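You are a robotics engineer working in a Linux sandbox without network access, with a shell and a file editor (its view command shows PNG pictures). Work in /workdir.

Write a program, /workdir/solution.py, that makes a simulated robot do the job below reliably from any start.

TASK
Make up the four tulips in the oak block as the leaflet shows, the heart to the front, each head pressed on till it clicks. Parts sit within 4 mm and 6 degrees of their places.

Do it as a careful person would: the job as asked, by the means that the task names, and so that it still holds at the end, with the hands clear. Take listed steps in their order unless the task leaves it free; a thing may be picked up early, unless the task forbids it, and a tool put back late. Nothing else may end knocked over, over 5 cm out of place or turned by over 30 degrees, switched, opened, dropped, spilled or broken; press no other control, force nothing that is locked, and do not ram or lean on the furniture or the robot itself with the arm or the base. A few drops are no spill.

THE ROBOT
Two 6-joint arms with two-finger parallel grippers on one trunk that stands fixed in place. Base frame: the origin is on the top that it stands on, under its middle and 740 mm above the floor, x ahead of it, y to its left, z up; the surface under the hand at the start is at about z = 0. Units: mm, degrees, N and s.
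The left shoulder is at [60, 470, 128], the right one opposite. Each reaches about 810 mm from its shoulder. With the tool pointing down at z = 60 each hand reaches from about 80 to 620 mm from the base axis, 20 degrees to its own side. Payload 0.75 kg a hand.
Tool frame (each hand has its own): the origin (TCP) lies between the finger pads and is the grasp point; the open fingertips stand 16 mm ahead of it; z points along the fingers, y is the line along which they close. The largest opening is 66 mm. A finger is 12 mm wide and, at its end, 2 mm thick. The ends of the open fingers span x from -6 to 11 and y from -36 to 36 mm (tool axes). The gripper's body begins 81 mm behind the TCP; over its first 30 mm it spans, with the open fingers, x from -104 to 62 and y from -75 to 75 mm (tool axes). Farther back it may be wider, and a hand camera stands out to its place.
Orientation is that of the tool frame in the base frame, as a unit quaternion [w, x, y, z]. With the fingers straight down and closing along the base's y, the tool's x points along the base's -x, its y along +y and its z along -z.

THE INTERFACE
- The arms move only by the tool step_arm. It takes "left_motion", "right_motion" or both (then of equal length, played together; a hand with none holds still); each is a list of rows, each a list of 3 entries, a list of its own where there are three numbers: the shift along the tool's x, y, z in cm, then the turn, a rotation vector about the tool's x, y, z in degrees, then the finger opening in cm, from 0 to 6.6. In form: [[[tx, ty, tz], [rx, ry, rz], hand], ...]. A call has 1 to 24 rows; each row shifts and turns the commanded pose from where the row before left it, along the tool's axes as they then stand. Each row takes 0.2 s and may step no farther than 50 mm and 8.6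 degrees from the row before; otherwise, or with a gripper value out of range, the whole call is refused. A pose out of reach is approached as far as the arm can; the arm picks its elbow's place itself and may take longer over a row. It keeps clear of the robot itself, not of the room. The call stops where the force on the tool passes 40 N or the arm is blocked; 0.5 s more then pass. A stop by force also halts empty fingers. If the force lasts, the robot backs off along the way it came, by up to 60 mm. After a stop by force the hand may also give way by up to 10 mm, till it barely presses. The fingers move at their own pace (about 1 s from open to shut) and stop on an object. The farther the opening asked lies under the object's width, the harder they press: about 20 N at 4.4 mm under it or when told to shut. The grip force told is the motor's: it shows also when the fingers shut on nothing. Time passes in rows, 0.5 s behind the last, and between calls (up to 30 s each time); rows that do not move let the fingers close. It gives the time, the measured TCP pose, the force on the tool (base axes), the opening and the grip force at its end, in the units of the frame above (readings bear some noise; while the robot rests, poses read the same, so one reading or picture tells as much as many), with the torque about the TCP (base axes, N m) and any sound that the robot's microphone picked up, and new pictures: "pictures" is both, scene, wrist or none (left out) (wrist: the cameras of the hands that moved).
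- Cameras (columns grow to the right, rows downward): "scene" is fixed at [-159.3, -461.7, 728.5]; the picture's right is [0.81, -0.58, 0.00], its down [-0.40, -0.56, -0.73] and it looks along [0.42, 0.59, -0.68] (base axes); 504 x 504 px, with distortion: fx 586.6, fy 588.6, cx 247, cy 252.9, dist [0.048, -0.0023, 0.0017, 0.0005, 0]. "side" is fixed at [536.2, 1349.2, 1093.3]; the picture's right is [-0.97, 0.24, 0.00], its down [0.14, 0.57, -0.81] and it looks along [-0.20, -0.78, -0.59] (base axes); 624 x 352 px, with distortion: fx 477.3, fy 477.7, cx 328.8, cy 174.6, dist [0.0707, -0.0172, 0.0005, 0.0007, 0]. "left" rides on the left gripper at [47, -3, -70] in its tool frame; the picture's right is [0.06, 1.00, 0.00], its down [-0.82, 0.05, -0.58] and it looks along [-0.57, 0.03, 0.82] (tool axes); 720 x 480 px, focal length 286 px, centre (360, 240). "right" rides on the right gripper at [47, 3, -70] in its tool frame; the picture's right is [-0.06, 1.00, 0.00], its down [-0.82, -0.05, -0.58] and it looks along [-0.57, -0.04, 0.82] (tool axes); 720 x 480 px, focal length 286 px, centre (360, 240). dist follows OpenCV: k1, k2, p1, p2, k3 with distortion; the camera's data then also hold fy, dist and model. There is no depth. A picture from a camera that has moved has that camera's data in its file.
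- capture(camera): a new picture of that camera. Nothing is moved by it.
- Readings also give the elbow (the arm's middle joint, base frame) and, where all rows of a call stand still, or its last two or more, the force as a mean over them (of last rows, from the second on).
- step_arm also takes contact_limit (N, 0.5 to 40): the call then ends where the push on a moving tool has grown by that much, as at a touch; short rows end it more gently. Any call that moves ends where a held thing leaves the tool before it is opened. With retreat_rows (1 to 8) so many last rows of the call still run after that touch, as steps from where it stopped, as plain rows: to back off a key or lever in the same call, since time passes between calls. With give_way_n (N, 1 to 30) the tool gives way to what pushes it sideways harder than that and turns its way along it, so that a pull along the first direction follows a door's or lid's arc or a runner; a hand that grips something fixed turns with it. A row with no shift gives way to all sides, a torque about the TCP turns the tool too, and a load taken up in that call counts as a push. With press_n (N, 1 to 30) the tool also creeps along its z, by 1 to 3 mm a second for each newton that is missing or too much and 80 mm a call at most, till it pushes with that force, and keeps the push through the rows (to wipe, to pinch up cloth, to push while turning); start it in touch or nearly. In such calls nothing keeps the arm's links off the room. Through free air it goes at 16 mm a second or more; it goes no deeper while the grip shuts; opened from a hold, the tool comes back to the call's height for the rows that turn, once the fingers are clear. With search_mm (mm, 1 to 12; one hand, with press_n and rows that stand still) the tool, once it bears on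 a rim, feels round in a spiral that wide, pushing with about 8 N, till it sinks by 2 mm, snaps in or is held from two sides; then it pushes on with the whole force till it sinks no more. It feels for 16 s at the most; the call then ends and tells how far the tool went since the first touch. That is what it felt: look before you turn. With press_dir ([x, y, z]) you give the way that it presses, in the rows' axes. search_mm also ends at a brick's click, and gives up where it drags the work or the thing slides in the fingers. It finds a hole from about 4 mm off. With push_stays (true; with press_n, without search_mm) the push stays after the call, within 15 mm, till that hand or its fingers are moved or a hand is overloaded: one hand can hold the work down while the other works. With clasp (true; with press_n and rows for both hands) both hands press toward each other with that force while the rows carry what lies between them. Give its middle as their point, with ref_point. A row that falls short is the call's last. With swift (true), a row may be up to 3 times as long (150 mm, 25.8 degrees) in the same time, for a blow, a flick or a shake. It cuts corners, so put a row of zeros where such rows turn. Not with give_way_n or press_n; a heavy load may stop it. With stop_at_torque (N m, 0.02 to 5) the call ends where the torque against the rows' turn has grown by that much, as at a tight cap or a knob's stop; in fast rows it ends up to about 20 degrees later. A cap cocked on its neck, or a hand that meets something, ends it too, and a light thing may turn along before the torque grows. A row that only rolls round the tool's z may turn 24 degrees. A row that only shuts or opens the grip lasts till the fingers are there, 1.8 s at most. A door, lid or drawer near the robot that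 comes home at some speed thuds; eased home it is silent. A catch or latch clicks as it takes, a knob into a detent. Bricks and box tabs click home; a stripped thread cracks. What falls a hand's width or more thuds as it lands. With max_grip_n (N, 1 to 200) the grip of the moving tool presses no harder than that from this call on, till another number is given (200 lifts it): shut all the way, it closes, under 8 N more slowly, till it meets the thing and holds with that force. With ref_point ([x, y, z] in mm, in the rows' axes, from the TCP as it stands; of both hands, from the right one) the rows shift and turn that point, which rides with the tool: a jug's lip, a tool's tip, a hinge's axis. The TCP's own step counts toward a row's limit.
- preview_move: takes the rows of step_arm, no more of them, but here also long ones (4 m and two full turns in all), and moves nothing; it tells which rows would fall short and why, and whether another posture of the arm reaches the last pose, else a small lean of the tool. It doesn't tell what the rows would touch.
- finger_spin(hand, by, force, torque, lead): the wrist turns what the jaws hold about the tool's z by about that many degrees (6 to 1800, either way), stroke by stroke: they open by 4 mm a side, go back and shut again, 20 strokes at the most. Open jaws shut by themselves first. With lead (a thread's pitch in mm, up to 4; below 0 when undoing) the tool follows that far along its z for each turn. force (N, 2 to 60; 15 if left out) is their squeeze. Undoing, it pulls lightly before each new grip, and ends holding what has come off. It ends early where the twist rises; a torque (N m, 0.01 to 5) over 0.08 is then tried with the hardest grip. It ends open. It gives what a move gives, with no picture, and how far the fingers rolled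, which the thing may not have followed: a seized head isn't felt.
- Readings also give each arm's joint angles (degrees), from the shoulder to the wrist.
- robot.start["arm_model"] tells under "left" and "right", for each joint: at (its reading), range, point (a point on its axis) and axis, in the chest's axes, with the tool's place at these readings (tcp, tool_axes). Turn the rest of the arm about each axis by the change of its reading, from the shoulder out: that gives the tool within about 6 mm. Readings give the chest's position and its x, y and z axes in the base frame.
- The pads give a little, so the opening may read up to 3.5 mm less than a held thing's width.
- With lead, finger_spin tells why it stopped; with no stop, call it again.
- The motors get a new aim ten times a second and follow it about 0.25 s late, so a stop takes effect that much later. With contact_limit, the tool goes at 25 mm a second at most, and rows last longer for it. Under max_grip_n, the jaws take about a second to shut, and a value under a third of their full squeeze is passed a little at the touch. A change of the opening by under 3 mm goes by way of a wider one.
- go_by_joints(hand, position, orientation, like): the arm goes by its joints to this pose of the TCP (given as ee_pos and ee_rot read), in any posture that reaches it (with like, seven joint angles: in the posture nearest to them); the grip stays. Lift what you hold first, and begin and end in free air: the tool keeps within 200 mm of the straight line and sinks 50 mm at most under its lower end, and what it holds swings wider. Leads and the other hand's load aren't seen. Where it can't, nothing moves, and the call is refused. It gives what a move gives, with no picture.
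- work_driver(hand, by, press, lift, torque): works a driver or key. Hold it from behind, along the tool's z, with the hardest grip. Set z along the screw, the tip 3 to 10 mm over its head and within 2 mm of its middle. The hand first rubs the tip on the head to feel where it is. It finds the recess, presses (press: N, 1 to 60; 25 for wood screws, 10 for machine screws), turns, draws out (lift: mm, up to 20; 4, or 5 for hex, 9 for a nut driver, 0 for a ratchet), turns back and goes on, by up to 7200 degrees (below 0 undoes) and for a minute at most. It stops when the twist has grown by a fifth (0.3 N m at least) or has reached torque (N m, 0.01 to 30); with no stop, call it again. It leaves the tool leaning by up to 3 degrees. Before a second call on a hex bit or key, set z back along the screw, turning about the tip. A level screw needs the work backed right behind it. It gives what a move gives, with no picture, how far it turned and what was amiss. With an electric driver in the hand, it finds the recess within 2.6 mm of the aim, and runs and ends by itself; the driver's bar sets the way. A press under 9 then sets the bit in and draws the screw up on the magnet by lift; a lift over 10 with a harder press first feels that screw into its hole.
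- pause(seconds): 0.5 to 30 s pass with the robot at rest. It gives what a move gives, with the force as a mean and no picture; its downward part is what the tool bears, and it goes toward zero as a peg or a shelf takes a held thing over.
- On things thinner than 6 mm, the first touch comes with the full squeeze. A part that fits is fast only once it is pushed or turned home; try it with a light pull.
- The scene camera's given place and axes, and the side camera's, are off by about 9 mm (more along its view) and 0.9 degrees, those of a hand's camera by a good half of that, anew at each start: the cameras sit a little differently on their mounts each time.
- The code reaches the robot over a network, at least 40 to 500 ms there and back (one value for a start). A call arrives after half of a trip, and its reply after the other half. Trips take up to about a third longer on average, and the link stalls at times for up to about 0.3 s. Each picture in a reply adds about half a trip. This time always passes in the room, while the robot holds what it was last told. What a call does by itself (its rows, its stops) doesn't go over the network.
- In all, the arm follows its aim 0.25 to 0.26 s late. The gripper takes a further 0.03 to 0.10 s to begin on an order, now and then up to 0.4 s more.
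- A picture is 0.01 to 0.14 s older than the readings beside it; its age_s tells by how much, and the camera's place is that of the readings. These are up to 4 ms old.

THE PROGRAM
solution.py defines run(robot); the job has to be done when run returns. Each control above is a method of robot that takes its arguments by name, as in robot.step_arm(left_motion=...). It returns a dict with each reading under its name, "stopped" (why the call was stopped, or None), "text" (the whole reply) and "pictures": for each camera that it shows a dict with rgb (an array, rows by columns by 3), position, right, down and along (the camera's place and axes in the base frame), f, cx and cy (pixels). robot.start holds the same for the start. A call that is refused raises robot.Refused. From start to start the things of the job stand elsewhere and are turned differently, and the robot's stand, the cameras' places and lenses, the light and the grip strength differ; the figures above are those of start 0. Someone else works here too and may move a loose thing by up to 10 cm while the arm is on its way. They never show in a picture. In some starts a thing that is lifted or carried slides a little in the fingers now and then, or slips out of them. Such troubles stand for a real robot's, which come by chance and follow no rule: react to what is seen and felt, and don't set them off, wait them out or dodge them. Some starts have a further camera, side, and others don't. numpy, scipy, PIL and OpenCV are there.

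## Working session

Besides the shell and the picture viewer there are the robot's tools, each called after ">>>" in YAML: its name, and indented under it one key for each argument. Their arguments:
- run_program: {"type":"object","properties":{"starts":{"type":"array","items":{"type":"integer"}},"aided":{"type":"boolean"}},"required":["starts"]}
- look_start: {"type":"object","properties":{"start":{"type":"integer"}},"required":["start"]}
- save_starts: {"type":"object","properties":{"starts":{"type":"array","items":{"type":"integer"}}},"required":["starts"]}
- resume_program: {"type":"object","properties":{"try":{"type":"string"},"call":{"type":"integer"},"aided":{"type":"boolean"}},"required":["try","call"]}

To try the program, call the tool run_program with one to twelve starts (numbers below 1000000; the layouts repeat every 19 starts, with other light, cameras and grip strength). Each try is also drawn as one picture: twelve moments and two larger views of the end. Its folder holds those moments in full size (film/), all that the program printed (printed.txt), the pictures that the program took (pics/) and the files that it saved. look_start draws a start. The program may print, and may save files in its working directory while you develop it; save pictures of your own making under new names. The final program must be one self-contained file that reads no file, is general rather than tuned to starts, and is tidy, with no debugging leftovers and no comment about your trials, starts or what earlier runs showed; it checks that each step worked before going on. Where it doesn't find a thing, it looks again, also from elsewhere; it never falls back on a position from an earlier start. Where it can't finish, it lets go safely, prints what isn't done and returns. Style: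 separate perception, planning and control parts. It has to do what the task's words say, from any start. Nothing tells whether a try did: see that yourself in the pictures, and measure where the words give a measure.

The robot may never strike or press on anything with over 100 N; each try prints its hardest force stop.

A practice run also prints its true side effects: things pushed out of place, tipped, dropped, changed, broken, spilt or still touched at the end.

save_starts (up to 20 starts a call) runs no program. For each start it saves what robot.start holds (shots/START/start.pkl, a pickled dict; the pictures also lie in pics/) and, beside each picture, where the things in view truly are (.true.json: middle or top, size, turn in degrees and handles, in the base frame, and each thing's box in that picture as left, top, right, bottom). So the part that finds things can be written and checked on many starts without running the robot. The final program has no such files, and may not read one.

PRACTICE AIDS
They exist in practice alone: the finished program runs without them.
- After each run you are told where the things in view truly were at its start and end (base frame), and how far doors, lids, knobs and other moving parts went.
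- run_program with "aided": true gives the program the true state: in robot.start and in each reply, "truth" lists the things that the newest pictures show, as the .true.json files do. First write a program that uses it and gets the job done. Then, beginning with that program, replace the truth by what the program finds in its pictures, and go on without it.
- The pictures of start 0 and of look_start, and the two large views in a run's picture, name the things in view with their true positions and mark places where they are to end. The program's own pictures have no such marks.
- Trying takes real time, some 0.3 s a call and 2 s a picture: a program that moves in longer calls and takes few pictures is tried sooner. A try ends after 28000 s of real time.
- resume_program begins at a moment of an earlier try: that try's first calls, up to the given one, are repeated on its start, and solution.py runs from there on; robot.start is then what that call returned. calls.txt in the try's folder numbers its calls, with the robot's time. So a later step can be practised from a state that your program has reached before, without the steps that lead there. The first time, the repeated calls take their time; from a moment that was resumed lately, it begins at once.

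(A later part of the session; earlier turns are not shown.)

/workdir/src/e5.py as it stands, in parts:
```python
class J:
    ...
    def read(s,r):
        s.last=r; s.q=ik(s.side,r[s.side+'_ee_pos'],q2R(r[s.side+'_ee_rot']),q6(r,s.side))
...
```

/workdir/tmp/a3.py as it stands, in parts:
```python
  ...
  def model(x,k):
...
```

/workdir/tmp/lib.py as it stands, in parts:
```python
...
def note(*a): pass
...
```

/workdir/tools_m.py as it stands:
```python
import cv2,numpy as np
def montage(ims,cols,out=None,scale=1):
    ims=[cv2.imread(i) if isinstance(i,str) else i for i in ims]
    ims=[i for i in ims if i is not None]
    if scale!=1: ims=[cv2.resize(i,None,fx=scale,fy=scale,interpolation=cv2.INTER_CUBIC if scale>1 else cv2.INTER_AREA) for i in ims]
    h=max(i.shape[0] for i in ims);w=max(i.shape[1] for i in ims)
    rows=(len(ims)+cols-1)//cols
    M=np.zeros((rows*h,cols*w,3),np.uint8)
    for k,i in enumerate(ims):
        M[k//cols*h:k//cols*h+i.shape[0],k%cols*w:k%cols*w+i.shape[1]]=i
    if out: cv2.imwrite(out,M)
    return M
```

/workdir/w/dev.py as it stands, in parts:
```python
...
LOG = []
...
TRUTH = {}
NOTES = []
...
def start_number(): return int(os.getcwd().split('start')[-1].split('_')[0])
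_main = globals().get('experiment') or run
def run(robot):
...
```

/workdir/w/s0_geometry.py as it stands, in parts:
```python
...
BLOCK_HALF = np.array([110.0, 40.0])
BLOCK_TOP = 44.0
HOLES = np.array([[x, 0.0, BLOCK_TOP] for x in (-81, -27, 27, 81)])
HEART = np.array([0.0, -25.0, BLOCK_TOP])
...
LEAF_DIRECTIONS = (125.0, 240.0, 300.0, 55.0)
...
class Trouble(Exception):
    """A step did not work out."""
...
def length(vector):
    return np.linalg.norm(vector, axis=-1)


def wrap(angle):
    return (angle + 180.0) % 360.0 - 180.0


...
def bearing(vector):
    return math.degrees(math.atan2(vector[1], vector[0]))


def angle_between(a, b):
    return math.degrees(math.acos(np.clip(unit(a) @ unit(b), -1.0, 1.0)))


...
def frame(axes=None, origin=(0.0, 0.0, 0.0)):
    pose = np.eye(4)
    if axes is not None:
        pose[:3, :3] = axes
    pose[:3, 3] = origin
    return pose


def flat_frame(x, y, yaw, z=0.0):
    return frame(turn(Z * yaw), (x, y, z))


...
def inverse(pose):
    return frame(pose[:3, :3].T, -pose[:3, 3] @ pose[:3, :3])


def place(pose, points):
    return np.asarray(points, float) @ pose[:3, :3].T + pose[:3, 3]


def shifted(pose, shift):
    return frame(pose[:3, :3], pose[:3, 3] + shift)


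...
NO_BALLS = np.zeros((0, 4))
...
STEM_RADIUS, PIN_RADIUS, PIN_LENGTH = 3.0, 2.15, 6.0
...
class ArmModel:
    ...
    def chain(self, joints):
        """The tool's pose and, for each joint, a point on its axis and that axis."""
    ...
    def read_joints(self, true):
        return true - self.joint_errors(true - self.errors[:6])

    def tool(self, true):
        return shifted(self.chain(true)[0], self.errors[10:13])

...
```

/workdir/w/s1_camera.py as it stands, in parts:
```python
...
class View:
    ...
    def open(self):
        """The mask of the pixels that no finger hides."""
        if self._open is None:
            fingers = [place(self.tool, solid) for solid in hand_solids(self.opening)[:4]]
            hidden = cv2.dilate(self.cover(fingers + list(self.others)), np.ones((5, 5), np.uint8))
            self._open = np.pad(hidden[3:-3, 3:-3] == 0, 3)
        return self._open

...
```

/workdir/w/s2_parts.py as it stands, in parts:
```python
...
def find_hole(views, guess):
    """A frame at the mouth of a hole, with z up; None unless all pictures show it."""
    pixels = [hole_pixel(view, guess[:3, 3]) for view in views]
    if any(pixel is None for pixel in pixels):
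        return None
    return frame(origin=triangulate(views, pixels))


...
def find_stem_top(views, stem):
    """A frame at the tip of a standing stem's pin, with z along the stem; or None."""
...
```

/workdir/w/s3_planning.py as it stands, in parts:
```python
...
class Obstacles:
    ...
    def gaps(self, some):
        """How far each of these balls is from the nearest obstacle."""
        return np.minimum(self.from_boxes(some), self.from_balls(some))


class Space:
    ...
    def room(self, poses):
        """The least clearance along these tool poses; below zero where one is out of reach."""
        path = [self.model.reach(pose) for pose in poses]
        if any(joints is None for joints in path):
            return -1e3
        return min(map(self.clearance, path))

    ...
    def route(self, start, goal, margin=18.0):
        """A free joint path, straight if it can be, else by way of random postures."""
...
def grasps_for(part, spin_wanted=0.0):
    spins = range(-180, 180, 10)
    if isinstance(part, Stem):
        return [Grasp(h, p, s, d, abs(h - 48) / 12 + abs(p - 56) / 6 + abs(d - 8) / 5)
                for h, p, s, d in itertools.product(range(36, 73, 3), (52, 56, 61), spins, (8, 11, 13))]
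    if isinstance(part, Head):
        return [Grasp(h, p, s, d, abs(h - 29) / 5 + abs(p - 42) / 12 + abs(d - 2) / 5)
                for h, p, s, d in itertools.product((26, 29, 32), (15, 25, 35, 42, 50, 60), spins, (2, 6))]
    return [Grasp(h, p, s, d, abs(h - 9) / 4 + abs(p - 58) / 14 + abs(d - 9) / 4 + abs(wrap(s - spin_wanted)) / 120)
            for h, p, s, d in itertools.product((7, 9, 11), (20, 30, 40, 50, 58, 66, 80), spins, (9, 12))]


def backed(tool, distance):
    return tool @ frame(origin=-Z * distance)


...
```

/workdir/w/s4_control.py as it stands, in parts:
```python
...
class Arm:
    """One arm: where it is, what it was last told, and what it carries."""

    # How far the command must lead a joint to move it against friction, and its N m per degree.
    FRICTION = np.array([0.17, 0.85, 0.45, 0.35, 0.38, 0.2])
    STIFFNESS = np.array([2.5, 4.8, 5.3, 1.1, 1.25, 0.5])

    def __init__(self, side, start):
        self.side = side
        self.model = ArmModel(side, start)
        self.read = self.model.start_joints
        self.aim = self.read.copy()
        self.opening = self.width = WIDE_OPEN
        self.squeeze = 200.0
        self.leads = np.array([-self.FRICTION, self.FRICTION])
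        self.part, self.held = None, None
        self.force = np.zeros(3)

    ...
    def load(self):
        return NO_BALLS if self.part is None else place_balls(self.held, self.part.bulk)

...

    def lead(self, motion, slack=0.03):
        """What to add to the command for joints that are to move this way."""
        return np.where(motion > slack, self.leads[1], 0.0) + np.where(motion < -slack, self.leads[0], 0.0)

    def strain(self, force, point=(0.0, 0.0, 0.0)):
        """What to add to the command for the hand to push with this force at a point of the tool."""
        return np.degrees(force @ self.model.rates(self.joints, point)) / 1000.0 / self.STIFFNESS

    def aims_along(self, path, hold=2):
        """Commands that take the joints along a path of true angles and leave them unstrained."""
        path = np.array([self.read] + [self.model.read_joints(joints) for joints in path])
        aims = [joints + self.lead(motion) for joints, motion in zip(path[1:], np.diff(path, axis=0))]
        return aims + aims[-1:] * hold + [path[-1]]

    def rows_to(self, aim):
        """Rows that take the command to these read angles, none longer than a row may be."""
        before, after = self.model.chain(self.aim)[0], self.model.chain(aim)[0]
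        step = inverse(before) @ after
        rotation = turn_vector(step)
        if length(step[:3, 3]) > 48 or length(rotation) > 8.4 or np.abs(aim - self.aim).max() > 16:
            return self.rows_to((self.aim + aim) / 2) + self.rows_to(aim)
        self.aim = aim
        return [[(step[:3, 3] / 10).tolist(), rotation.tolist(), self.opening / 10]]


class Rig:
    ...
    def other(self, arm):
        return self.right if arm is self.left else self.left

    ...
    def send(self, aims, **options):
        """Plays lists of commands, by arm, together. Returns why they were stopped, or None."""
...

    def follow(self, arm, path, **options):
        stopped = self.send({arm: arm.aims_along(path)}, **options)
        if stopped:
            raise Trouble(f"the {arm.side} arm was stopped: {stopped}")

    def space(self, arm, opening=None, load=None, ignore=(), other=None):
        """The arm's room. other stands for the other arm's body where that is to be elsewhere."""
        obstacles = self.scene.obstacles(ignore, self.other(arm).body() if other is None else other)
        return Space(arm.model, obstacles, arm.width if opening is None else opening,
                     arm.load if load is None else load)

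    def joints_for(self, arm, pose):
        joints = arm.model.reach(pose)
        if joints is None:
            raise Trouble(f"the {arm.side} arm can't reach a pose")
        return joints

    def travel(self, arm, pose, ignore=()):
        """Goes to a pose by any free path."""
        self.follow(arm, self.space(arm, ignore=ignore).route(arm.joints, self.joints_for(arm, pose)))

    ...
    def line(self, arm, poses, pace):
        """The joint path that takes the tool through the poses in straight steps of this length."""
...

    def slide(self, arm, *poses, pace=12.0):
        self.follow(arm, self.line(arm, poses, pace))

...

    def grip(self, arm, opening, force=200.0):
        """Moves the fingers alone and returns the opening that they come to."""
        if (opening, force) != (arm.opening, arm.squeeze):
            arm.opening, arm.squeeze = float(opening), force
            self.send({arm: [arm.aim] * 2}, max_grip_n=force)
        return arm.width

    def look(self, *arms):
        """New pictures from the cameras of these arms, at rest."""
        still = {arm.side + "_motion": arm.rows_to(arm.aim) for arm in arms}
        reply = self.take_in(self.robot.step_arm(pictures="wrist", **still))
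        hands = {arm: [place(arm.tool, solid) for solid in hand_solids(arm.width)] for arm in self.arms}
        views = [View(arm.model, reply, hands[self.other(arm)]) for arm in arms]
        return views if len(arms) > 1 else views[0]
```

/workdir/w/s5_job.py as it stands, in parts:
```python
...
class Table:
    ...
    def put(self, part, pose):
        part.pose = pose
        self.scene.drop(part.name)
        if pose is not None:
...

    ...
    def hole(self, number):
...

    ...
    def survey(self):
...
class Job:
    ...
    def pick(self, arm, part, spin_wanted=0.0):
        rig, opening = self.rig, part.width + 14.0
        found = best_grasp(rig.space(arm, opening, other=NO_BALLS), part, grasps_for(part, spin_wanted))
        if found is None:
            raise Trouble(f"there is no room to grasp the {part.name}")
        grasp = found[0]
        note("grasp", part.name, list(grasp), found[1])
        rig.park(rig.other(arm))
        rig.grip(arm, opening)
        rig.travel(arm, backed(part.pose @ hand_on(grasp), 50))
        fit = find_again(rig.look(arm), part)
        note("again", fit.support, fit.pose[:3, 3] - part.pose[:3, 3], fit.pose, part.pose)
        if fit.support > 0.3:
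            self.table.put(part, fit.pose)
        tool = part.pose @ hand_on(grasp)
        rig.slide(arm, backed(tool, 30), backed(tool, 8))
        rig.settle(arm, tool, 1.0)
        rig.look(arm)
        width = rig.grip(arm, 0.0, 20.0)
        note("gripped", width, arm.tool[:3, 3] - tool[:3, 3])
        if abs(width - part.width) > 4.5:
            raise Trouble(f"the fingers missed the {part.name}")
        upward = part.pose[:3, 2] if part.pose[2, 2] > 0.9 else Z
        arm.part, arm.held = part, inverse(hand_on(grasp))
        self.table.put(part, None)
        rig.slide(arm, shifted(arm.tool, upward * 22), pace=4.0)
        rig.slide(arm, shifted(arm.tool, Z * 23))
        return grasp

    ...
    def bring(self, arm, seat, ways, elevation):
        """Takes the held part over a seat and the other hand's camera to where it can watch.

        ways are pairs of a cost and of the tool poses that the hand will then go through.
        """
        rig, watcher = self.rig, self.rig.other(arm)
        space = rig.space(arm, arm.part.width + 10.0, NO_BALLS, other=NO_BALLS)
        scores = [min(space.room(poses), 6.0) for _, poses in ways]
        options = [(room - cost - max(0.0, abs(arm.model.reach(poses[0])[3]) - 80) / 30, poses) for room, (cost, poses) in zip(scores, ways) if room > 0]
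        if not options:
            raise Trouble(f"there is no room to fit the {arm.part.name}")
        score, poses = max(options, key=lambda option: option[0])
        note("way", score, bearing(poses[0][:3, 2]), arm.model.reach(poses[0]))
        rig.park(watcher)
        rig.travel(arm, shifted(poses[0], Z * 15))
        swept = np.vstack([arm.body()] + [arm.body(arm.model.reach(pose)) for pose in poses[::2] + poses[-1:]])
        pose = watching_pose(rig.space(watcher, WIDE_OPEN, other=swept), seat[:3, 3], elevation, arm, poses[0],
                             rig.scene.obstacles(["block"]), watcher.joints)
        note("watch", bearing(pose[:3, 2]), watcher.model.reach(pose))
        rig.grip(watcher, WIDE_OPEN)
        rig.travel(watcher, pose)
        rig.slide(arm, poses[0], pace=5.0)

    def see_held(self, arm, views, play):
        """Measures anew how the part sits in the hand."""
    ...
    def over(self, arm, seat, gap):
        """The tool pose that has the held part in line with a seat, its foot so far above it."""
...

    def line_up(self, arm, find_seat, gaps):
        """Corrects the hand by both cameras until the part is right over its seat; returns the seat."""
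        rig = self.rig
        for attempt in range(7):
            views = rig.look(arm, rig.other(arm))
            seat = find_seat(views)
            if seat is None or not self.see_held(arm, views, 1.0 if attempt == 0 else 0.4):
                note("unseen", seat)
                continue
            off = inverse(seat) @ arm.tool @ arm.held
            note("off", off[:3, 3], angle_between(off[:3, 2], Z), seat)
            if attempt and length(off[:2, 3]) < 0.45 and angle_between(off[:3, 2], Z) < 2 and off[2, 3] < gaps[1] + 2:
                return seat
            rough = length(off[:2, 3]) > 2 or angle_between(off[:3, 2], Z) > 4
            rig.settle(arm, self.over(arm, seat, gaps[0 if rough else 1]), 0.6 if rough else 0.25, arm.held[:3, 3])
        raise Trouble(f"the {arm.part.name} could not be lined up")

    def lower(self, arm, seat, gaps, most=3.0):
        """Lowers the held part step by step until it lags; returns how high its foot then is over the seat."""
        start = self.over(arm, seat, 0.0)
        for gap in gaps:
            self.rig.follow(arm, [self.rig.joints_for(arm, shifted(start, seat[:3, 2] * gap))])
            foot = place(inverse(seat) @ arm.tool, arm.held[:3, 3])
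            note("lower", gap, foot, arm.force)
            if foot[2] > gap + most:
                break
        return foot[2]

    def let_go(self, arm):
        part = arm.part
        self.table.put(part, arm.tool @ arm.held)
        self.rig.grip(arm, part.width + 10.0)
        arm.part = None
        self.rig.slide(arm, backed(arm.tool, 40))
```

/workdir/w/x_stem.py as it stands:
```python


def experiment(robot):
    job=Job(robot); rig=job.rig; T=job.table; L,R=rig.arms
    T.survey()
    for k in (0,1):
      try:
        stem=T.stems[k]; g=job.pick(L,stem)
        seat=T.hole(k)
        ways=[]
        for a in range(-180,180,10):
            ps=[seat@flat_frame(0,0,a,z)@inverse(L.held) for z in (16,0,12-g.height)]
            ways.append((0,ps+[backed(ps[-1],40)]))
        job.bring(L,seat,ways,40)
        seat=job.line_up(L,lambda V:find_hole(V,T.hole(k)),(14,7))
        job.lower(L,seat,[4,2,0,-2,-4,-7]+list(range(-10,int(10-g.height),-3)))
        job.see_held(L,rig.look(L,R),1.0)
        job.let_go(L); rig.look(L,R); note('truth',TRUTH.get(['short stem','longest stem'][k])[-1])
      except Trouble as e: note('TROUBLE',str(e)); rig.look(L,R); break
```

```bash
cd /workdir/w; cat s1_camera.py; cat ../tmp/lib.py; cat ../tmp/t18.py
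```

```text
# =============================================================================================
# Perception: pictures, outlines and calibration
# =============================================================================================

# Points of a thing, the pixels where they were seen, and the direction in which each is telling.
Marks = namedtuple("Marks", "view points pixels normals")
Fit = namedtuple("Fit", "pose marks support")


class View:
    """One picture of a hand's camera, with the joint angles that it was taken at."""

    def __init__(self, model, reply, others=()):
        picture = reply["pictures"][model.side]
        self.model = model
        self.joints = model.joints_in(reply)
        self.opening = reply[model.side + "_gripper_width"]
        self.focal = picture["f"]
        self.centre = np.array([picture["cx"], picture["cy"]]) - 0.5
        self.rgb = np.asarray(picture["rgb"])
        self.others = others
        self._colour = None
        self.update()

    def update(self):
        """Takes the camera's pose from the arm's present calibration."""
        self.tool = self.model.tool(self.model.true_joints(self.joints))
        self.camera = self.tool @ self.model.mount
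        self._open = None

    def align(self, point, pixel):
        """Turns the camera's pose so that the point shows at this pixel."""
        self.camera = frame(turn_onto(self.rays(pixel), point - self.eye) @ self.camera[:3, :3], self.eye)

    @property
    def eye(self):
        return self.camera[:3, 3]

    @property
    def colour(self):
        if self._colour is None:
            self._colour = cv2.GaussianBlur(self.rgb.astype(np.float32), (0, 0), 0.7)
        return self._colour

    def project(self, points):
        local = (np.asarray(points, float) - self.eye) @ self.camera[:3, :3]
        return local[..., :2] / np.maximum(local[..., 2:], 1.0) * self.focal + self.centre

    def rays(self, pixels):
        flat = (np.asarray(pixels, float) - self.centre) / self.focal
        return unit(np.concatenate([flat, np.ones_like(flat[..., :1])], -1)) @ self.camera[:3, :3].T

    def on_level(self, pixels, height):
        rays = self.rays(pixels)
        return self.eye + rays * (height - self.eye[2]) / np.minimum(rays[..., 2:], -1e-3)

    def scale(self, point):
        """Pixels to the millimetre at a point."""
        return self.focal / max((point - self.eye) @ self.camera[:3, 2], 1.0)

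    def sample(self, image, pixels):
        """The image's values at the pixels, interpolated."""
        where = [pixels[..., 1], pixels[..., 0]]
        if image.ndim == 2:
            return map_coordinates(image, where, order=1, mode="nearest")
        return np.stack([map_coordinates(image[..., k], where, order=1, mode="nearest") for k in range(3)], -1)

    def cover(self, solids):
        """The mask of the pixels that these convex solids hide."""
        mask = np.zeros(self.rgb.shape[:2], np.uint8)
        for solid in solids:
            if ((solid - self.eye) @ self.camera[:3, 2]).max() > 5.0:
                pixels = np.clip(self.project(solid), -5000, 5000).astype(np.int32)
                cv2.fillConvexPoly(mask, cv2.convexHull(pixels), 1)
        return mask

    @property
    def open(self):
        """The mask of the pixels that no finger hides."""
        if self._open is None:
            fingers = [place(self.tool, solid) for solid in hand_solids(self.opening)[:4]]
            hidden = cv2.dilate(self.cover(fingers + list(self.others)), np.ones((5, 5), np.uint8))
            self._open = np.pad(hidden[3:-3, 3:-3] == 0, 3)
        return self._open

    def pick(self, image, pixels):
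        """The image's values at the nearest pixels; the rim's values stand for what lies beyond."""
        columns = np.clip(np.rint(pixels[..., 0]), 0, image.shape[1] - 1).astype(int)
        rows = np.clip(np.rint(pixels[..., 1]), 0, image.shape[0] - 1).astype(int)
        return image[rows, columns]

    def shows(self, points):
        return self.pick(self.open, self.project(points))


def greenness(colour):
    """About 0.1 to 0.5 on the green parts, and below zero on wood, petals and paper."""
    red, green, blue = np.moveaxis(colour, -1, 0)
    return (green - np.maximum(0.9 * red, 1.15 * blue)) / (green + 20.0) - np.clip((red - 170.0) / 600.0, 0, 1)


def find_edges(view, pose, points, outward, reach, gate=None):
    """Looks for the outline near points of a thing, along the given directions in the picture.

    gate(inside, outside) weighs a step by the colours on its two sides.
    """
    pixels = view.project(place(pose, points))
    offsets = np.arange(-reach - 2.5, reach + 2.6, 0.5)
    line = pixels[:, None] + offsets[None, :, None] * outward[:, None]
    across = (outward[:, ::-1] * (1, -1))[:, None]
    colours = sum(view.sample(view.colour, line + across * k) for k in (-1, 0, 1)) / 3
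    steps = length(colours[:, 5:-3] - colours[:, 3:-5])
    scores = steps / (colours[:, 4:-4].mean(-1) + 40.0)
    if gate is not None:
        scores = scores * gate(colours[:, :-8], colours[:, 8:])
    peaks = (steps[:, 1:-1] >= steps[:, :-2]) & (steps[:, 1:-1] >= steps[:, 2:])
    scores = scores[:, 1:-1] * peaks
    best = (scores / (1.0 + (offsets[5:-5] / (reach + 1.0)) ** 2)).argmax(1)
    rows = np.arange(len(points))
    before, top, after = (steps[rows, best + k] for k in range(3))
    found = offsets[best + 5] + 0.25 * np.clip((before - after) / (before - 2 * top + after - 1e-6), -2, 2)
    good = scores[rows, best] > 0.025
    return Marks(view, points[good], (pixels + found[:, None] * outward)[good], outward[good])


def line_normals(view, pose, points, directions):
    """Unit normals, in the picture, of lines through points of a thing."""
    tangents = unit(view.project(place(pose, points + directions)) - view.project(place(pose, points)))
    return tangents[:, ::-1] * (1, -1)


def point_marks(view, points, pixels):
    count = len(points)
    return Marks(view, np.repeat(points, 2, 0), np.repeat(pixels, 2, 0), np.tile(np.eye(2), (count, 1)))


def mark_errors(marks, pose):
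    return ((marks.view.project(place(pose, marks.points)) - marks.pixels) * marks.normals).sum(1)


def fit_pose(pose, observe, spread, reaches, pivot=None):
    """Moves a thing's pose until its outline lies on the edges in the pictures.

    observe(pose, reach) returns the marks and how many were looked for. spread tells how far the
    pose may be off, as turns and shifts in the axes of the pivot.
    """
    pivot = pose if pivot is None else pivot
    rest, change = inverse(pivot) @ pose, np.zeros(6)
    for reach in reaches:
        marks, sought = observe(pivot @ screw(change) @ rest, reach)
        if not sum(len(m.points) for m in marks):
            return Fit(pose, [], 0.0)

        def misfit(values):
            moved = pivot @ screw(values) @ rest
            return np.concatenate([mark_errors(m, moved) for m in marks]) / max(0.5, reach / 5)

        change, _ = solve(misfit, change, spread, rounds=2)
    pose = pivot @ screw(change) @ rest
    kept = [(m, np.abs(mark_errors(m, pose)) < 1.2) for m in marks]
    marks = [Marks(m.view, m.points[k], m.pixels[k], m.normals[k]) for m, k in kept]
    return Fit(pose, marks, sum(len(m.points) for m in marks) / max(sought, 1))


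def finger_marks(opening):
    """Points on the fingers' outline, and its direction at each, in the tool frame."""
    points, directions = [], []
    for (a, b), count in zip(FINGER_EDGES, (12, 4, 16)):
        for side in (1, -1):
            points.append((np.linspace(a, b, count) + Y * opening / 2) * (1, side, 1))
            directions.append(np.tile(unit(b - a) * (1, side, 1), (count, 1)))
    return np.vstack(points), np.vstack(directions)


def find_fingers(views):
    """Fits the fingers' outline in the pictures of one camera; that ties it to its own hand."""
    shifts = box_corners(np.arange(-12, 12.1, 0.8), np.arange(-12, 12.1, 0.8), np.arange(-18, 18.1, 1.5))
    scores = np.zeros(len(shifts))
    for view in views:
        points, directions = (part[::3] for part in finger_marks(view.opening))
        normals = line_normals(view, view.tool, points, directions)
        grey = np.log(cv2.GaussianBlur(view.colour.mean(-1), (0, 0), 1.3) + 20.0)
        slopes = np.dstack([cv2.Sobel(grey, cv2.CV_32F, 1, 0), cv2.Sobel(grey, cv2.CV_32F, 0, 1)])
        pixels = view.project(place(view.tool, points) + (shifts @ view.camera[:3, :3].T)[:, None])
        scores += np.sqrt(np.abs((view.pick(slopes, pixels) * normals).sum(-1))).sum(1)

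    def refine(view):
        points, directions = finger_marks(view.opening)

        def observe(pose, reach):
            return [find_edges(view, pose, points, line_normals(view, pose, points, directions), reach)], len(points)

        guess = shifted(view.tool, view.camera[:3, :3] @ shifts[scores.argmax()])
        return fit_pose(guess, observe, [0.4] * 3 + [1.5] * 3, (4, 2), view.camera)

    return sorted(map(refine, views), key=lambda fit: -fit.support)[:(len(views) + 1) // 2]


def blobs(mask, least):
    """The middles and the OpenCV statistics of a mask's blobs."""
    _, _, stats, middles = cv2.connectedComponentsWithStats(mask.astype(np.uint8))
    keep = np.flatnonzero(stats[1:, cv2.CC_STAT_AREA] >= least) + 1
    return middles[keep], stats[keep]


def hole_pixels(view):
    """Small dark spots on wood."""
    red = view.colour[..., 0]
    around = cv2.morphologyEx(view.colour, cv2.MORPH_CLOSE, np.ones((25, 25), np.uint8))
    wood = (around[..., 0] > around[..., 2] * 1.08) & (around[..., 0] >= around[..., 1] - 3)
    middles, stats = blobs((red < around[..., 0] * 0.7) & wood & view.open, 3)
    return middles[stats[:, 2:4].max(1) < 28]


def heart_pixels(view):
    red, green, blue = np.moveaxis(view.colour + 8.0, -1, 0)
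    return blobs(((red - green - 1.5 * (green - blue)) / red > 0.22) & view.open, 12)[0]


def block_spots(view):
    """Finds the heart and three or four holes; returns the block's rough pose and these marks."""
    holes, best = hole_pixels(view), None
    on_top = view.on_level(holes, BLOCK_TOP)[:, :2]
    for heart in heart_pixels(view):
        middle = view.on_level(heart, BLOCK_TOP)[:2]
        near = np.flatnonzero(length(on_top - middle) < 115)
        for (a, b), first in itertools.product(itertools.permutations(near, 2), range(3)):
            if abs(length(on_top[a] - on_top[b]) - 54) > 16:
                continue
            model = np.c_[np.array([HEART, HOLES[first], HOLES[first + 1]])[:, :2], np.ones(3)]
            mapping = np.linalg.solve(model, [middle, on_top[a], on_top[b]])
            stretch = np.abs(np.log(np.linalg.svd(mapping[:2], compute_uv=False) + 1e-9)).max()
            if stretch > 0.33 or np.linalg.det(mapping[:2]) < 0:
                continue
            gaps = length((np.c_[HOLES[:, :2], np.ones(4)] @ mapping)[:, None] - on_top[near])
            matched = gaps.min(1) < 7
            score = matched.sum() - stretch - gaps.min(1)[matched].sum() / 15
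            if matched.sum() >= 3 and (best is None or score > best[0]):
                marks = point_marks(view, np.vstack([HEART, HOLES[matched]]),
                                    np.vstack([heart, holes[near[gaps.argmin(1)[matched]]]]))
                best = score, flat_frame(*mapping[2], bearing(mapping[0])), marks
    return best and best[1:]


def block_edges(view, pose, reach):
    """Marks on the rim of the block's top."""
    points, directions = rim_of(rectangle(*BLOCK_HALF, BLOCK_TOP), 5.0)
    seen = view.shows(place(pose, points))
    points, directions = points[seen], directions[seen]
    return find_edges(view, pose, points, line_normals(view, pose, points, directions), reach), len(points)


def find_block(view):
    """The block's pose as this one picture has it, found without a guess; None if it isn't seen."""
    found = block_spots(view)
    if found is None:
        return None
    pose, spots = found
    spread = [4.0] * 3 + [12.0] * 3
    pose = fit_pose(pose, lambda _, reach: ([spots], 1), spread, (20, 5), view.camera).pose

    def observe(pose, reach):
        edges, sought = block_edges(view, pose, reach)
        return [spots, edges], sought + len(spots.points)

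    fit = fit_pose(pose, observe, spread, (9, 5, 2), view.camera)
    upright = angle_between(fit.pose[:3, 2], Z) < 12 and abs(fit.pose[2, 3]) < 45
    return fit if upright and fit.support > 0.65 and len(fit.marks[0].points) >= 6 else None


def levelled(pose):
    return flat_frame(pose[0, 3], pose[1, 3], bearing(pose[:3, 0]))


def calibrate(models, finger_fits, block_fits, block):
    """Fits the arms' errors and the block's pose to all marks; returns that pose and the misfits."""
    sights = []
    for fit, on_block in [(fit, False) for fit in finger_fits] + [(fit, True) for fit in block_fits]:
        marks = Marks(fit.marks[0].view, *(np.concatenate(part) for part in list(zip(*fit.marks))[1:]))
        # Play in the joints moves the whole picture a little; that shared part weighs less.
        play = np.diag([0.1] * 3 + [0.5] * 3) * (1.0 if on_block else 0.4)
        camera, errors = marks.view.camera, mark_errors(marks, fit.pose)
        shared = np.array([mark_errors(marks, camera @ screw(step) @ inverse(camera) @ fit.pose) - errors
                           for step in play]).T
        directions, sizes, _ = np.linalg.svd(shared, full_matrices=False)
        noise = 0.08 * math.sqrt(len(errors))
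        sights.append((marks, on_block, (directions / np.hypot(sizes, noise)).T))
    size = len(ArmModel.ERROR_SPREAD)

    def block_at(values):
        return block @ flat_frame(*values[-3:])

    def misfit(values):
        for k, model in enumerate(models):
            model.errors = values[k * size:(k + 1) * size].copy()
        errors = []
        for marks, on_block, weights in sights:
            marks.view.update()
            errors.append(weights @ mark_errors(marks, block_at(values) if on_block else marks.view.tool))
        return np.concatenate(errors)

    spread = np.r_[np.tile(ArmModel.ERROR_SPREAD, len(models)), 100.0, 100.0, 30.0]
    values = np.r_[np.concatenate([model.errors for model in models]), 0.0, 0.0, 0.0]
    values, _ = solve(misfit, values, spread, robust=False, rounds=2)
    values, errors = solve(misfit, values, spread, rounds=1)
    return block_at(values), length(errors.reshape(-1, 6))
import sys,glob,pickle,json,time,os
sys.path.insert(0,'/workdir')
from tools_m import montage
for _f in sorted(glob.glob('/workdir/w/s[0-9]*.py')): exec(compile(open(_f).read(),_f,'exec'))
np.set_printoptions(precision=2, suppress=True, linewidth=170)
def truth(r,name):
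    for t in r.get('truth',[]):
        if t['name']==name: return t
def draw(view,fits=(),pts=(),scale=1,flip=False):
    im=cv2.resize(view.rgb[...,::-1].copy(),None,fx=scale,fy=scale,interpolation=cv2.INTER_CUBIC)
    def dot(p,c,r=1): cv2.circle(im,tuple(np.round(np.clip((p+.5)*scale-.5,-9e3,9e3)).astype(int)),r,c,-1)
    for f in fits:
        if f is None: continue
        for m in f.marks:
            if m.view is view:
                for p in m.pixels: dot(p,(255,0,255))
    for P in pts:
        for p in view.project(np.atleast_2d(P)): dot(p,(255,255,0))
    return im[::-1,::-1].copy() if flip else im
class Run:
    def __init__(s,d):
        s.d=sorted(glob.glob(f'/workdir/runs/{d}*'),key=len)[0] if not d.startswith('/') else d; D=pickle.load(open(s.d+'/log.pkl','rb')); s.log=D['log']; s.notes=D['notes']
        s.models={k:ArmModel(k,s.log[0]) for k in('left','right')}
        s.files={}
        for k in s.models:
            fs=sorted(glob.glob(s.d+f'/pics/*_{k}.png'),key=lambda f:int(os.path.basename(f).split('_')[0])); ns=[r['n'] for r in s.log if k in r['pictures']]
            s.files.update({(n,k):f for n,f in zip(ns[::-1],fs[::-1])})
        c=[n for n in s.notes if n[1]=='calibrate']
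        if c: s.models['left'].errors,s.models['right'].errors=c[-1][3]; s.ncal=c[-1][0]; s.block=c[-1][4]
    def view(s,n,side=None):
        r=s.log[n]; side=side or [k for k in r['pictures'] if k in s.models][0]
        r=dict(r); r['pictures']={side:dict(r['pictures'][side],rgb=cv2.imread(s.files[n,side])[...,::-1].copy())}
        o=s.models['left' if side=='right' else 'right']; T=o.tool(o.true_joints(o.joints_in(r)))
        v=View(s.models[side],r,[place(T,x) for x in hand_solids(r[o.side+'_gripper_width'])]); v.n=n; v.truth=r.get('truth'); return v
    def shots(s,a=1,b=10**9): return [(r['n'],k) for r in s.log if a<=r['n']<=b for k in r['pictures'] if k in s.models]
    def true(s,name,n=None):
        for r in s.log[:None if n is None else n+1][::-1]:
            t=truth(r,name)
            if t: return t
def note(*a): pass
def zoom(v,c,mm,pts=(),marks=(),size=400):
    q=v.project(c); k=size/2/(mm*v.scale(c)); h=size/2
    im=cv2.warpAffine(v.rgb[...,::-1].copy(),np.array([[-k,0,h+q[0]*k],[0,-k,h+q[1]*k]]),(size,size),flags=cv2.INTER_CUBIC)
    for P in pts:
        for u in v.project(np.atleast_2d(P)): cv2.circle(im,tuple(np.round(np.clip(h-(u-q)*k,-9e3,9e3)).astype(int)),1,(255,0,255),-1)
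    for m in marks:
        if m.view is v:
            for u in m.pixels: cv2.circle(im,tuple(np.round(h-(u-q)*k).astype(int)),1,(255,255,0),-1)
    return im
def outl(v,T,solids): return place(T,outline(v,T,solids)[0])
def plot(series,title='',size=(260,215)):
    W,H=size; im=np.full((H,W,3),255,np.uint8); xs=np.concatenate([s[0] for s in series]); ys=np.concatenate([s[1] for s in series])
    x0,x1,y0,y1=xs.min(),xs.max()+1e-6,ys.min(),ys.max()+1e-6
    f=lambda x,y:(int(8+(x-x0)/(x1-x0)*(W-16)),int(H-18-(y-y0)/(y1-y0)*(H-42)))
    cv2.line(im,f(0,y0),f(0,y1),(200,200,200)); cv2.line(im,f(x0,0),f(x1,0),(200,200,200))
    for (x,y),c in zip(series,((200,0,0),(0,0,220),(0,150,0))):
        P=[f(a,b) for a,b in zip(x,y)]
        for a,b in zip(P,P[1:]): cv2.line(im,a,b,c)
        for a in P: cv2.circle(im,a,2,c,-1)
    cv2.putText(im,title,(4,13),0,.42,(0,0,0)); cv2.putText(im,'x %.2f..%.2f y %.2f..%.2f'%(x0,x1,y0,y1),(4,H-4),0,.42,(0,0,0)); cv2.rectangle(im,(0,0),(W-1,H-1),(0,0,0))
    return im
exec(open('tmp/lib.py').read())
ims=[]
for a in sys.argv[1:]:
    d,n=a.split(':'); R=Run(d); n=int(n)
    for k in R.log[n]['pictures']:
        if k not in R.models: continue
        v=R.view(n,k); im=v.rgb[...,::-1].copy()
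        if os.environ.get('HAND'):
          for s in v.others:
            cv2.polylines(im,[cv2.convexHull(np.clip(v.project(s),-3000,3000).astype(np.int32))],True,(0,255,255),1)
        ims.append(im[::-1,::-1])
montage(ims,int(os.environ.get('C',3)),'tmp/a.png',float(os.environ.get('S',.9)))
```

```bash
cd /workdir/w; python3 - <<'EOF'
import re
s=open('s4_control.py').read()
s=s.replace('''    FRICTION = np.array([0.17, 0.85, 0.45, 0.35, 0.38, 0.2])
    STIFFNESS = np.array([2.5, 4.8, 5.3, 1.1, 1.25, 0.5])
''','''    FRICTION = np.array([0.12, 0.85, 0.35, 0.04, 0.1, 0.0])
    STIFFNESS = np.array([2.5, 4.8, 5.3, 1.1, 1.25, 0.5])
    # The controller passes over very small steps unless a little roll comes with them.
    WIGGLE = np.array([0.0, 0.0, 0.0, 0.0, 0.0, 0.8])
''')
s=s.replace('''        self.leads = np.array([-self.FRICTION, self.FRICTION])
''','''        self.sag, self.trend = np.zeros(6), np.zeros(6)
''')
a=s.index('    def lead(self'); b=s.index('    def strain(')
s=s[:a]+s[b:]
a=s.index('    def aims_along('); b=s.index('    def rows_to(')
s=s[:a]+'''    def aims_along(self, path):
        """Commands that take the joints along a path of read angles and leave them unstrained."""
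        aims = []
        for before, after in zip([self.read] + path, path):
            ways = np.sign(after - before) * (np.abs(after - before) > 0.02)
            self.trend = np.where(ways, ways, self.trend)
            aims.append(after - self.sag + ways * self.FRICTION)
        rest = path[-1] - self.sag
        return aims + [aims[-1] + self.WIGGLE, aims[-1] - self.WIGGLE, rest + self.WIGGLE, rest - self.WIGGLE, rest]

    def step_toward(self, goal, point, weights):
        """The best small step toward these true joint angles, for the place of a point of the tool.

        The big joints move jerkily, so they stay stuck where the wrist can make up for them.
        """
        error = goal - self.joints
        rates = np.vstack([self.model.rates(self.joints, point) * np.array(weights)[:, None],
                           0.3 * self.model.chain(self.joints)[2].T])
        options = []
        for big in itertools.product((False, True), repeat=3):
            free = np.array(big + (True,) * 3)
            step = np.zeros(6)
            step[free] = np.linalg.lstsq(rates[:, free], rates @ error, rcond=None)[0]
            jerks = free * np.sqrt(self.FRICTION) * np.where(step * self.trend > 0, 0.07, 0.2) * length(rates.T)
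            options.append((length(np.r_[rates @ (error - step), jerks]), step))
        return min(options, key=lambda option: option[0])[1]

'''+s[b:]
a=s.index('    def follow('); b=s.index('    def space(')
s=s[:a]+'''    def follow(self, arm, path, learn=0.0):
        """Takes an arm along true joint angles; learn is the share of its miss that is put down to sag."""
        path = [arm.model.read_joints(joints) for joints in path]
        last = path[-1] - ([arm.read] + path)[-2]
        stopped = self.send({arm: arm.aims_along(path)})
        if stopped:
            raise Trouble(f"the {arm.side} arm was stopped: {stopped}")
        NOTES.append((LOG[-1]["n"], "follow", arm.side, path[-1], arm.read, last, arm.sag.copy(), learn, len(path)))
        telling = (np.abs(last) > 0.02) | (np.arange(6) > 2)
        arm.sag += learn * telling * np.clip(arm.read - path[-1], -1.0, 1.0)

'''+s[b:]
a=s.index('    def slide('); b=s.index('    def grip(')
s=s[:a]+'''    def slide(self, arm, *poses, pace=12.0, learn=0.7):
        self.follow(arm, self.line(arm, poses, pace), learn)

    def nudge(self, arm, pose, point, weights=(1.0, 1.0, 0.4), learn=0.5):
        """One small move that brings a point of the tool toward where this pose has it."""
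        self.follow(arm, [arm.joints + arm.step_toward(self.joints_for(arm, pose), point, weights)], learn)

    def settle(self, arm, pose, within, point=(0.0, 0.0, 0.0), weights=(1.0, 1.0, 0.4), tries=5):
        """Nudges the joints until a point of the tool is where this pose has it."""
        for _ in range(tries):
            note("settle", place(arm.tool, point) - place(pose, point))
            if length((place(pose, point) - place(arm.tool, point)) * weights) < within:
                return
            self.nudge(arm, pose, point, weights)

'''+s[b:]
s=s.replace("self.space(arm, ignore=ignore).route(arm.joints, self.joints_for(arm, pose)))","self.space(arm, ignore=ignore).route(arm.joints, self.joints_for(arm, pose)), 0.5)")
open('s4_control.py','w').write(s)

s=open('s3_planning.py').read()
s=s.replace('''abs(h - 48) / 12 + abs(p - 56) / 6 + abs(d - 8) / 5)
                for h, p, s, d in itertools.product(range(36, 73, 3), (52, 56, 61), spins, (8, 11, 13))]''','''abs(h - 44) / 12 + abs(p - 56) / 6 + abs(d - 8) / 5)
                for h, p, s, d in itertools.product(range(22, 51, 2), (52, 56, 61), spins, (8, 11, 13))]''')
s=s.replace("(20, 30, 40, 50, 58, 66, 80)","(20, 30, 38, 45, 51, 58, 66, 80)")
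open('s3_planning.py','w').write(s)

s=open('s5_job.py').read()
s=s.replace('''        rig.slide(arm, backed(tool, 30), backed(tool, 8))
        rig.settle(arm, tool, 1.0)''','''        rig.slide(arm, backed(tool, 30), backed(tool, 8))
        rig.settle(arm, tool, 1.0, weights=(1.0, 1.0, 1.0))''')
a=s.index('    def line_up('); b=s.index('    def let_go(')
s=s[:a]+'''    def line_up(self, arm, find_seat, gaps):
        """Corrects the hand by both cameras until the part is right over its seat; returns the seat."""
        rig = self.rig
        for attempt in range(9):
            views = rig.look(arm, rig.other(arm))
            seat = find_seat(views)
            if seat is None or not self.see_held(arm, views, 1.0 if attempt == 0 else 0.4):
                note("unseen", seat)
                continue
            off = inverse(seat) @ arm.tool @ arm.held
            aside, lean = length(off[:2, 3]), angle_between(off[:3, 2], Z)
            note("off", off[:3, 3], lean, seat)
            if attempt and aside < 0.5 + 0.05 * attempt and lean < 2.5 and off[2, 3] < gaps[1] + 2:
                return seat
            rough = aside > 2.5 or lean > 4
            rig.settle(arm, self.over(arm, seat, gaps[0 if rough else 1]), 0.8 if rough else 0.45, arm.held[:3, 3], tries=4)
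        raise Trouble(f"the {arm.part.name} could not be lined up")

    def lower(self, arm, seat, gaps, most=2.5):
        """Lowers the held part step by step until it lags; returns how high its foot then is over the seat."""
        start = self.over(arm, seat, 0.0)
        for gap in gaps:
            self.rig.nudge(arm, shifted(start, seat[:3, 2] * gap), arm.held[:3, 3], (1.0, 1.0, 0.7), 0.0)
            foot = place(inverse(seat) @ arm.tool, arm.held[:3, 3])
            note("lower", gap, foot, arm.force, self.rig.clicks)
            if foot[2] > gap + most:
                break
        return foot[2]

'''+s[b:]
s+='''
    # ----- The three kinds of part

    def insert_stem(self, number):
        rig, table = self.rig, self.table
        arm, stem, seat = rig.left, table.stems[number], table.hole(number)
        grasp = self.pick(arm, stem)
        depth = min(grasp.height - 9.0, HOLE_DEPTH - 2.0)
        ways = []
        for spin in range(-180, 180, 10):
            poses = [seat @ flat_frame(0, 0, spin, gap) @ inverse(arm.held) for gap in (14, 0, -depth)]
            ways.append((0.0, poses + [backed(poses[-1], 40)]))
        self.bring(arm, seat, ways, 40)
        for _ in range(4):
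            seat = self.line_up(arm, lambda views: find_hole(views, table.hole(number)), (10, 4))
            if self.lower(arm, seat, np.arange(1.0, -depth, -3.0)) < -8:
                break
            rig.look(arm, rig.other(arm))
            rig.slide(arm, self.over(arm, seat, 10), pace=4.0, learn=0.0)
        self.let_go(arm)
        table.put(stem, seat @ frame(origin=-Z * HOLE_DEPTH))
        rig.look(arm, rig.other(arm))

    def top_of(self, stem):
        return stem.pose @ frame(origin=Z * stem.size)

    def thread_leaf(self, number, leaf, drop=None):
        rig, table = self.rig, self.table
        arm, stem = rig.right, table.stems[number]
        wanted = bearing(table.block[:3, 0]) + LEAF_DIRECTIONS[number]
        self.pick(arm, leaf, -wanted)
        seat = self.top_of(stem)
        space = rig.space(arm, leaf.width + 10.0, NO_BALLS, other=NO_BALLS)
        heights = np.linspace(-26.0, HOLE_DEPTH - stem.size + 1.0, 12)
        ways = []
        for spin in range(-180, 180, 10):
            poses = [seat @ flat_frame(0, 0, spin, gap) @ inverse(arm.held) for gap in (14, 0, *heights)]
            free = list(itertools.takewhile(lambda pose: space.room([pose, backed(pose, 20), backed(pose, 40)]) > 1.5, poses))
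            if len(free) > 2:
                ways.append(((free[-1][2, 3] - poses[-1][2, 3]) / 20 + abs(wrap(spin - wanted)) / 40, free))
        poses = self.bring(arm, seat, ways, 12)
        for _ in range(4):
            seat = self.line_up(arm, lambda views: find_stem_top(views, stem), (9, 3))
            if self.lower(arm, seat, np.arange(0.0, -25.0, -3.0)) < -15:
                break
            rig.look(arm, rig.other(arm))
            rig.slide(arm, self.over(arm, seat, 9), pace=4.0, learn=0.0)
        rig.look(arm, rig.other(arm))
        checkpoint(self, "threaded")
        start = self.over(arm, seat, 0.0)
        for z in np.linspace(arm.tool[2, 3], poses[-1][2, 3], 7)[1:drop]:
            rig.slide(arm, shifted(start, Z * (z - start[2, 3])), pace=5.0, learn=0.3)
            note("down", place(inverse(seat) @ arm.tool, arm.held[:3, 3]), arm.force)
        rig.look(arm, rig.other(arm))
        self.let_go(arm)
        table.put(leaf, table.hole(number) @ flat_frame(0, 0, bearing(leaf.pose[:3, 0])))
        rig.look(arm, rig.other(arm))

    def press_head(self, number):
        rig, table = self.rig, self.table
        arm, stem, head = rig.right, table.stems[number], table.heads[number]
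        self.pick(arm, head)
        seat = self.top_of(stem)
        ways = []
        for spin in range(-180, 180, 10):
            poses = [seat @ flat_frame(0, 0, spin, gap) @ inverse(arm.held) for gap in (14, 0, -PIN_LENGTH)]
            ways.append((0.0, poses + [backed(poses[-1], 40)]))
        self.bring(arm, seat, ways, 8)
        seat = self.line_up(arm, lambda views: find_stem_top(views, stem), (9, 3))
        checkpoint(self, "head over")
        self.lower(arm, seat, np.arange(0.0, -7.0, -2.0))
        rig.look(arm, rig.other(arm))
        clicks, rest = rig.clicks, arm.aim.copy()
        for force in range(5, 36, 5):
            rig.send({arm: [rest + arm.strain(-Z * force, arm.held[:3, 3])] * 2})
            note("press", force, place(inverse(seat) @ arm.tool, arm.held[:3, 3]), arm.force, rig.clicks)
            rig.look(arm, rig.other(arm))
            if rig.clicks > clicks:
                break
        rig.send({arm: [arm.read - arm.sag] * 2})
        self.let_go(arm)
        rig.look(arm, rig.other(arm))
'''
s=s.replace('''        rig.slide(arm, poses[0], pace=5.0)
''','''        rig.slide(arm, poses[0], pace=5.0)
        return poses
''')
s=s.replace("self.rig.grip(arm, part.width + 10.0)\n        arm.part = None\n        self.rig.slide(arm, backed(arm.tool, 40))","self.rig.grip(arm, part.width + 10.0)\n        arm.part = None\n        self.rig.slide(arm, backed(arm.tool, 40))")
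open('s5_job.py','w').write(s)
s=open('s0_geometry.py').read()
s=s.replace("BLOCK_TOP = 44.0\n","BLOCK_TOP, HOLE_DEPTH = 44.0, 32.0\n")
open('s0_geometry.py','w').write(s)

s=open('dev.py').read()
s=s.replace("_main = globals()",'''class _P(pickle.Pickler):
    def persistent_id(s, o):
        if isinstance(o, Spy): return '@robot'
        if isinstance(o, type) and globals().get(o.__name__) is o and o.__module__ == __name__: return o.__name__
def checkpoint(job, name):
    n = LOG[-1]['n']; note('CHECKPOINT', name)
    with open('ck_%d.pkl' % n, 'wb') as f: _P(f).dump(job)
def restore(robot, run, n):
    class U(pickle.Unpickler):
        def persistent_load(s, k): return robot if k == '@robot' else globals()[k]
    robot.n = n; LOG[-1]['n'] = n
    job = U(open('/workdir/runs/%s/ck_%d.pkl' % (run, n), 'rb')).load()
    note('calibrate', [], [a.model.errors.copy() for a in job.rig.arms], job.table.block)
    NOTES.append((n, 'models', [a.model.__dict__ for a in job.rig.arms]))
    return job
def tell(*names):
    for name in names:
        L = TRUTH.get(name)
        for n, t in (L or []):
            if n == L[-1][0]: note('truth', n, name, t.get('centre'), 'yaw', t.get('yaw'), 'tilt', t.get('tilt'), t.get('foot_top_z'))
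STEM_NAMES = ['short stem', 'longest stem', 'long stem', 'shortest stem']
_main = globals()''')
open('dev.py','w').write(s)
open('x_stem.py','w').write('''

def experiment(robot):
    job=Job(robot); rig=job.rig; T=job.table; L,R=rig.arms
    T.survey(); checkpoint(job,'survey')
    try:
      for k in range(4):
        job.insert_stem(k); tell(STEM_NAMES[k]); checkpoint(job,'stem %d'%k)
      job.thread_leaf(0,T.leaves[0]); tell('tulip leaf'); checkpoint(job,'leaf')
      job.thread_leaf(3,T.leaves[1],1); tell('tulip leaf'); checkpoint(job,'leaf')
      job.press_head(0); tell('pink tulip head')
    except Trouble as e: note('TROUBLE',str(e)); rig.look(L,R)
''')
EOF
cd ..; ./build.sh x_stem.py; cat runs/011_start5/calls.txt | head -5; grep -n "def __init__(s,d)" -A10 tmp/lib.py | head -3
```

```text
1 3.8 s step_arm
2 6.8 s step_arm
3 7.6 s step_arm
4 12.4 s step_arm
5 13.2 s step_arm
21:    def __init__(s,d):
22-        s.d=sorted(glob.glob(f'/workdir/runs/{d}*'),key=len)[0] if not d.startswith('/') else d; D=pickle.load(open(s.d+'/log.pkl','rb')); s.log=D['log']; s.notes=D['notes']
23-        s.models={k:ArmModel(k,s.log[0]) for k in('left','right')}
```

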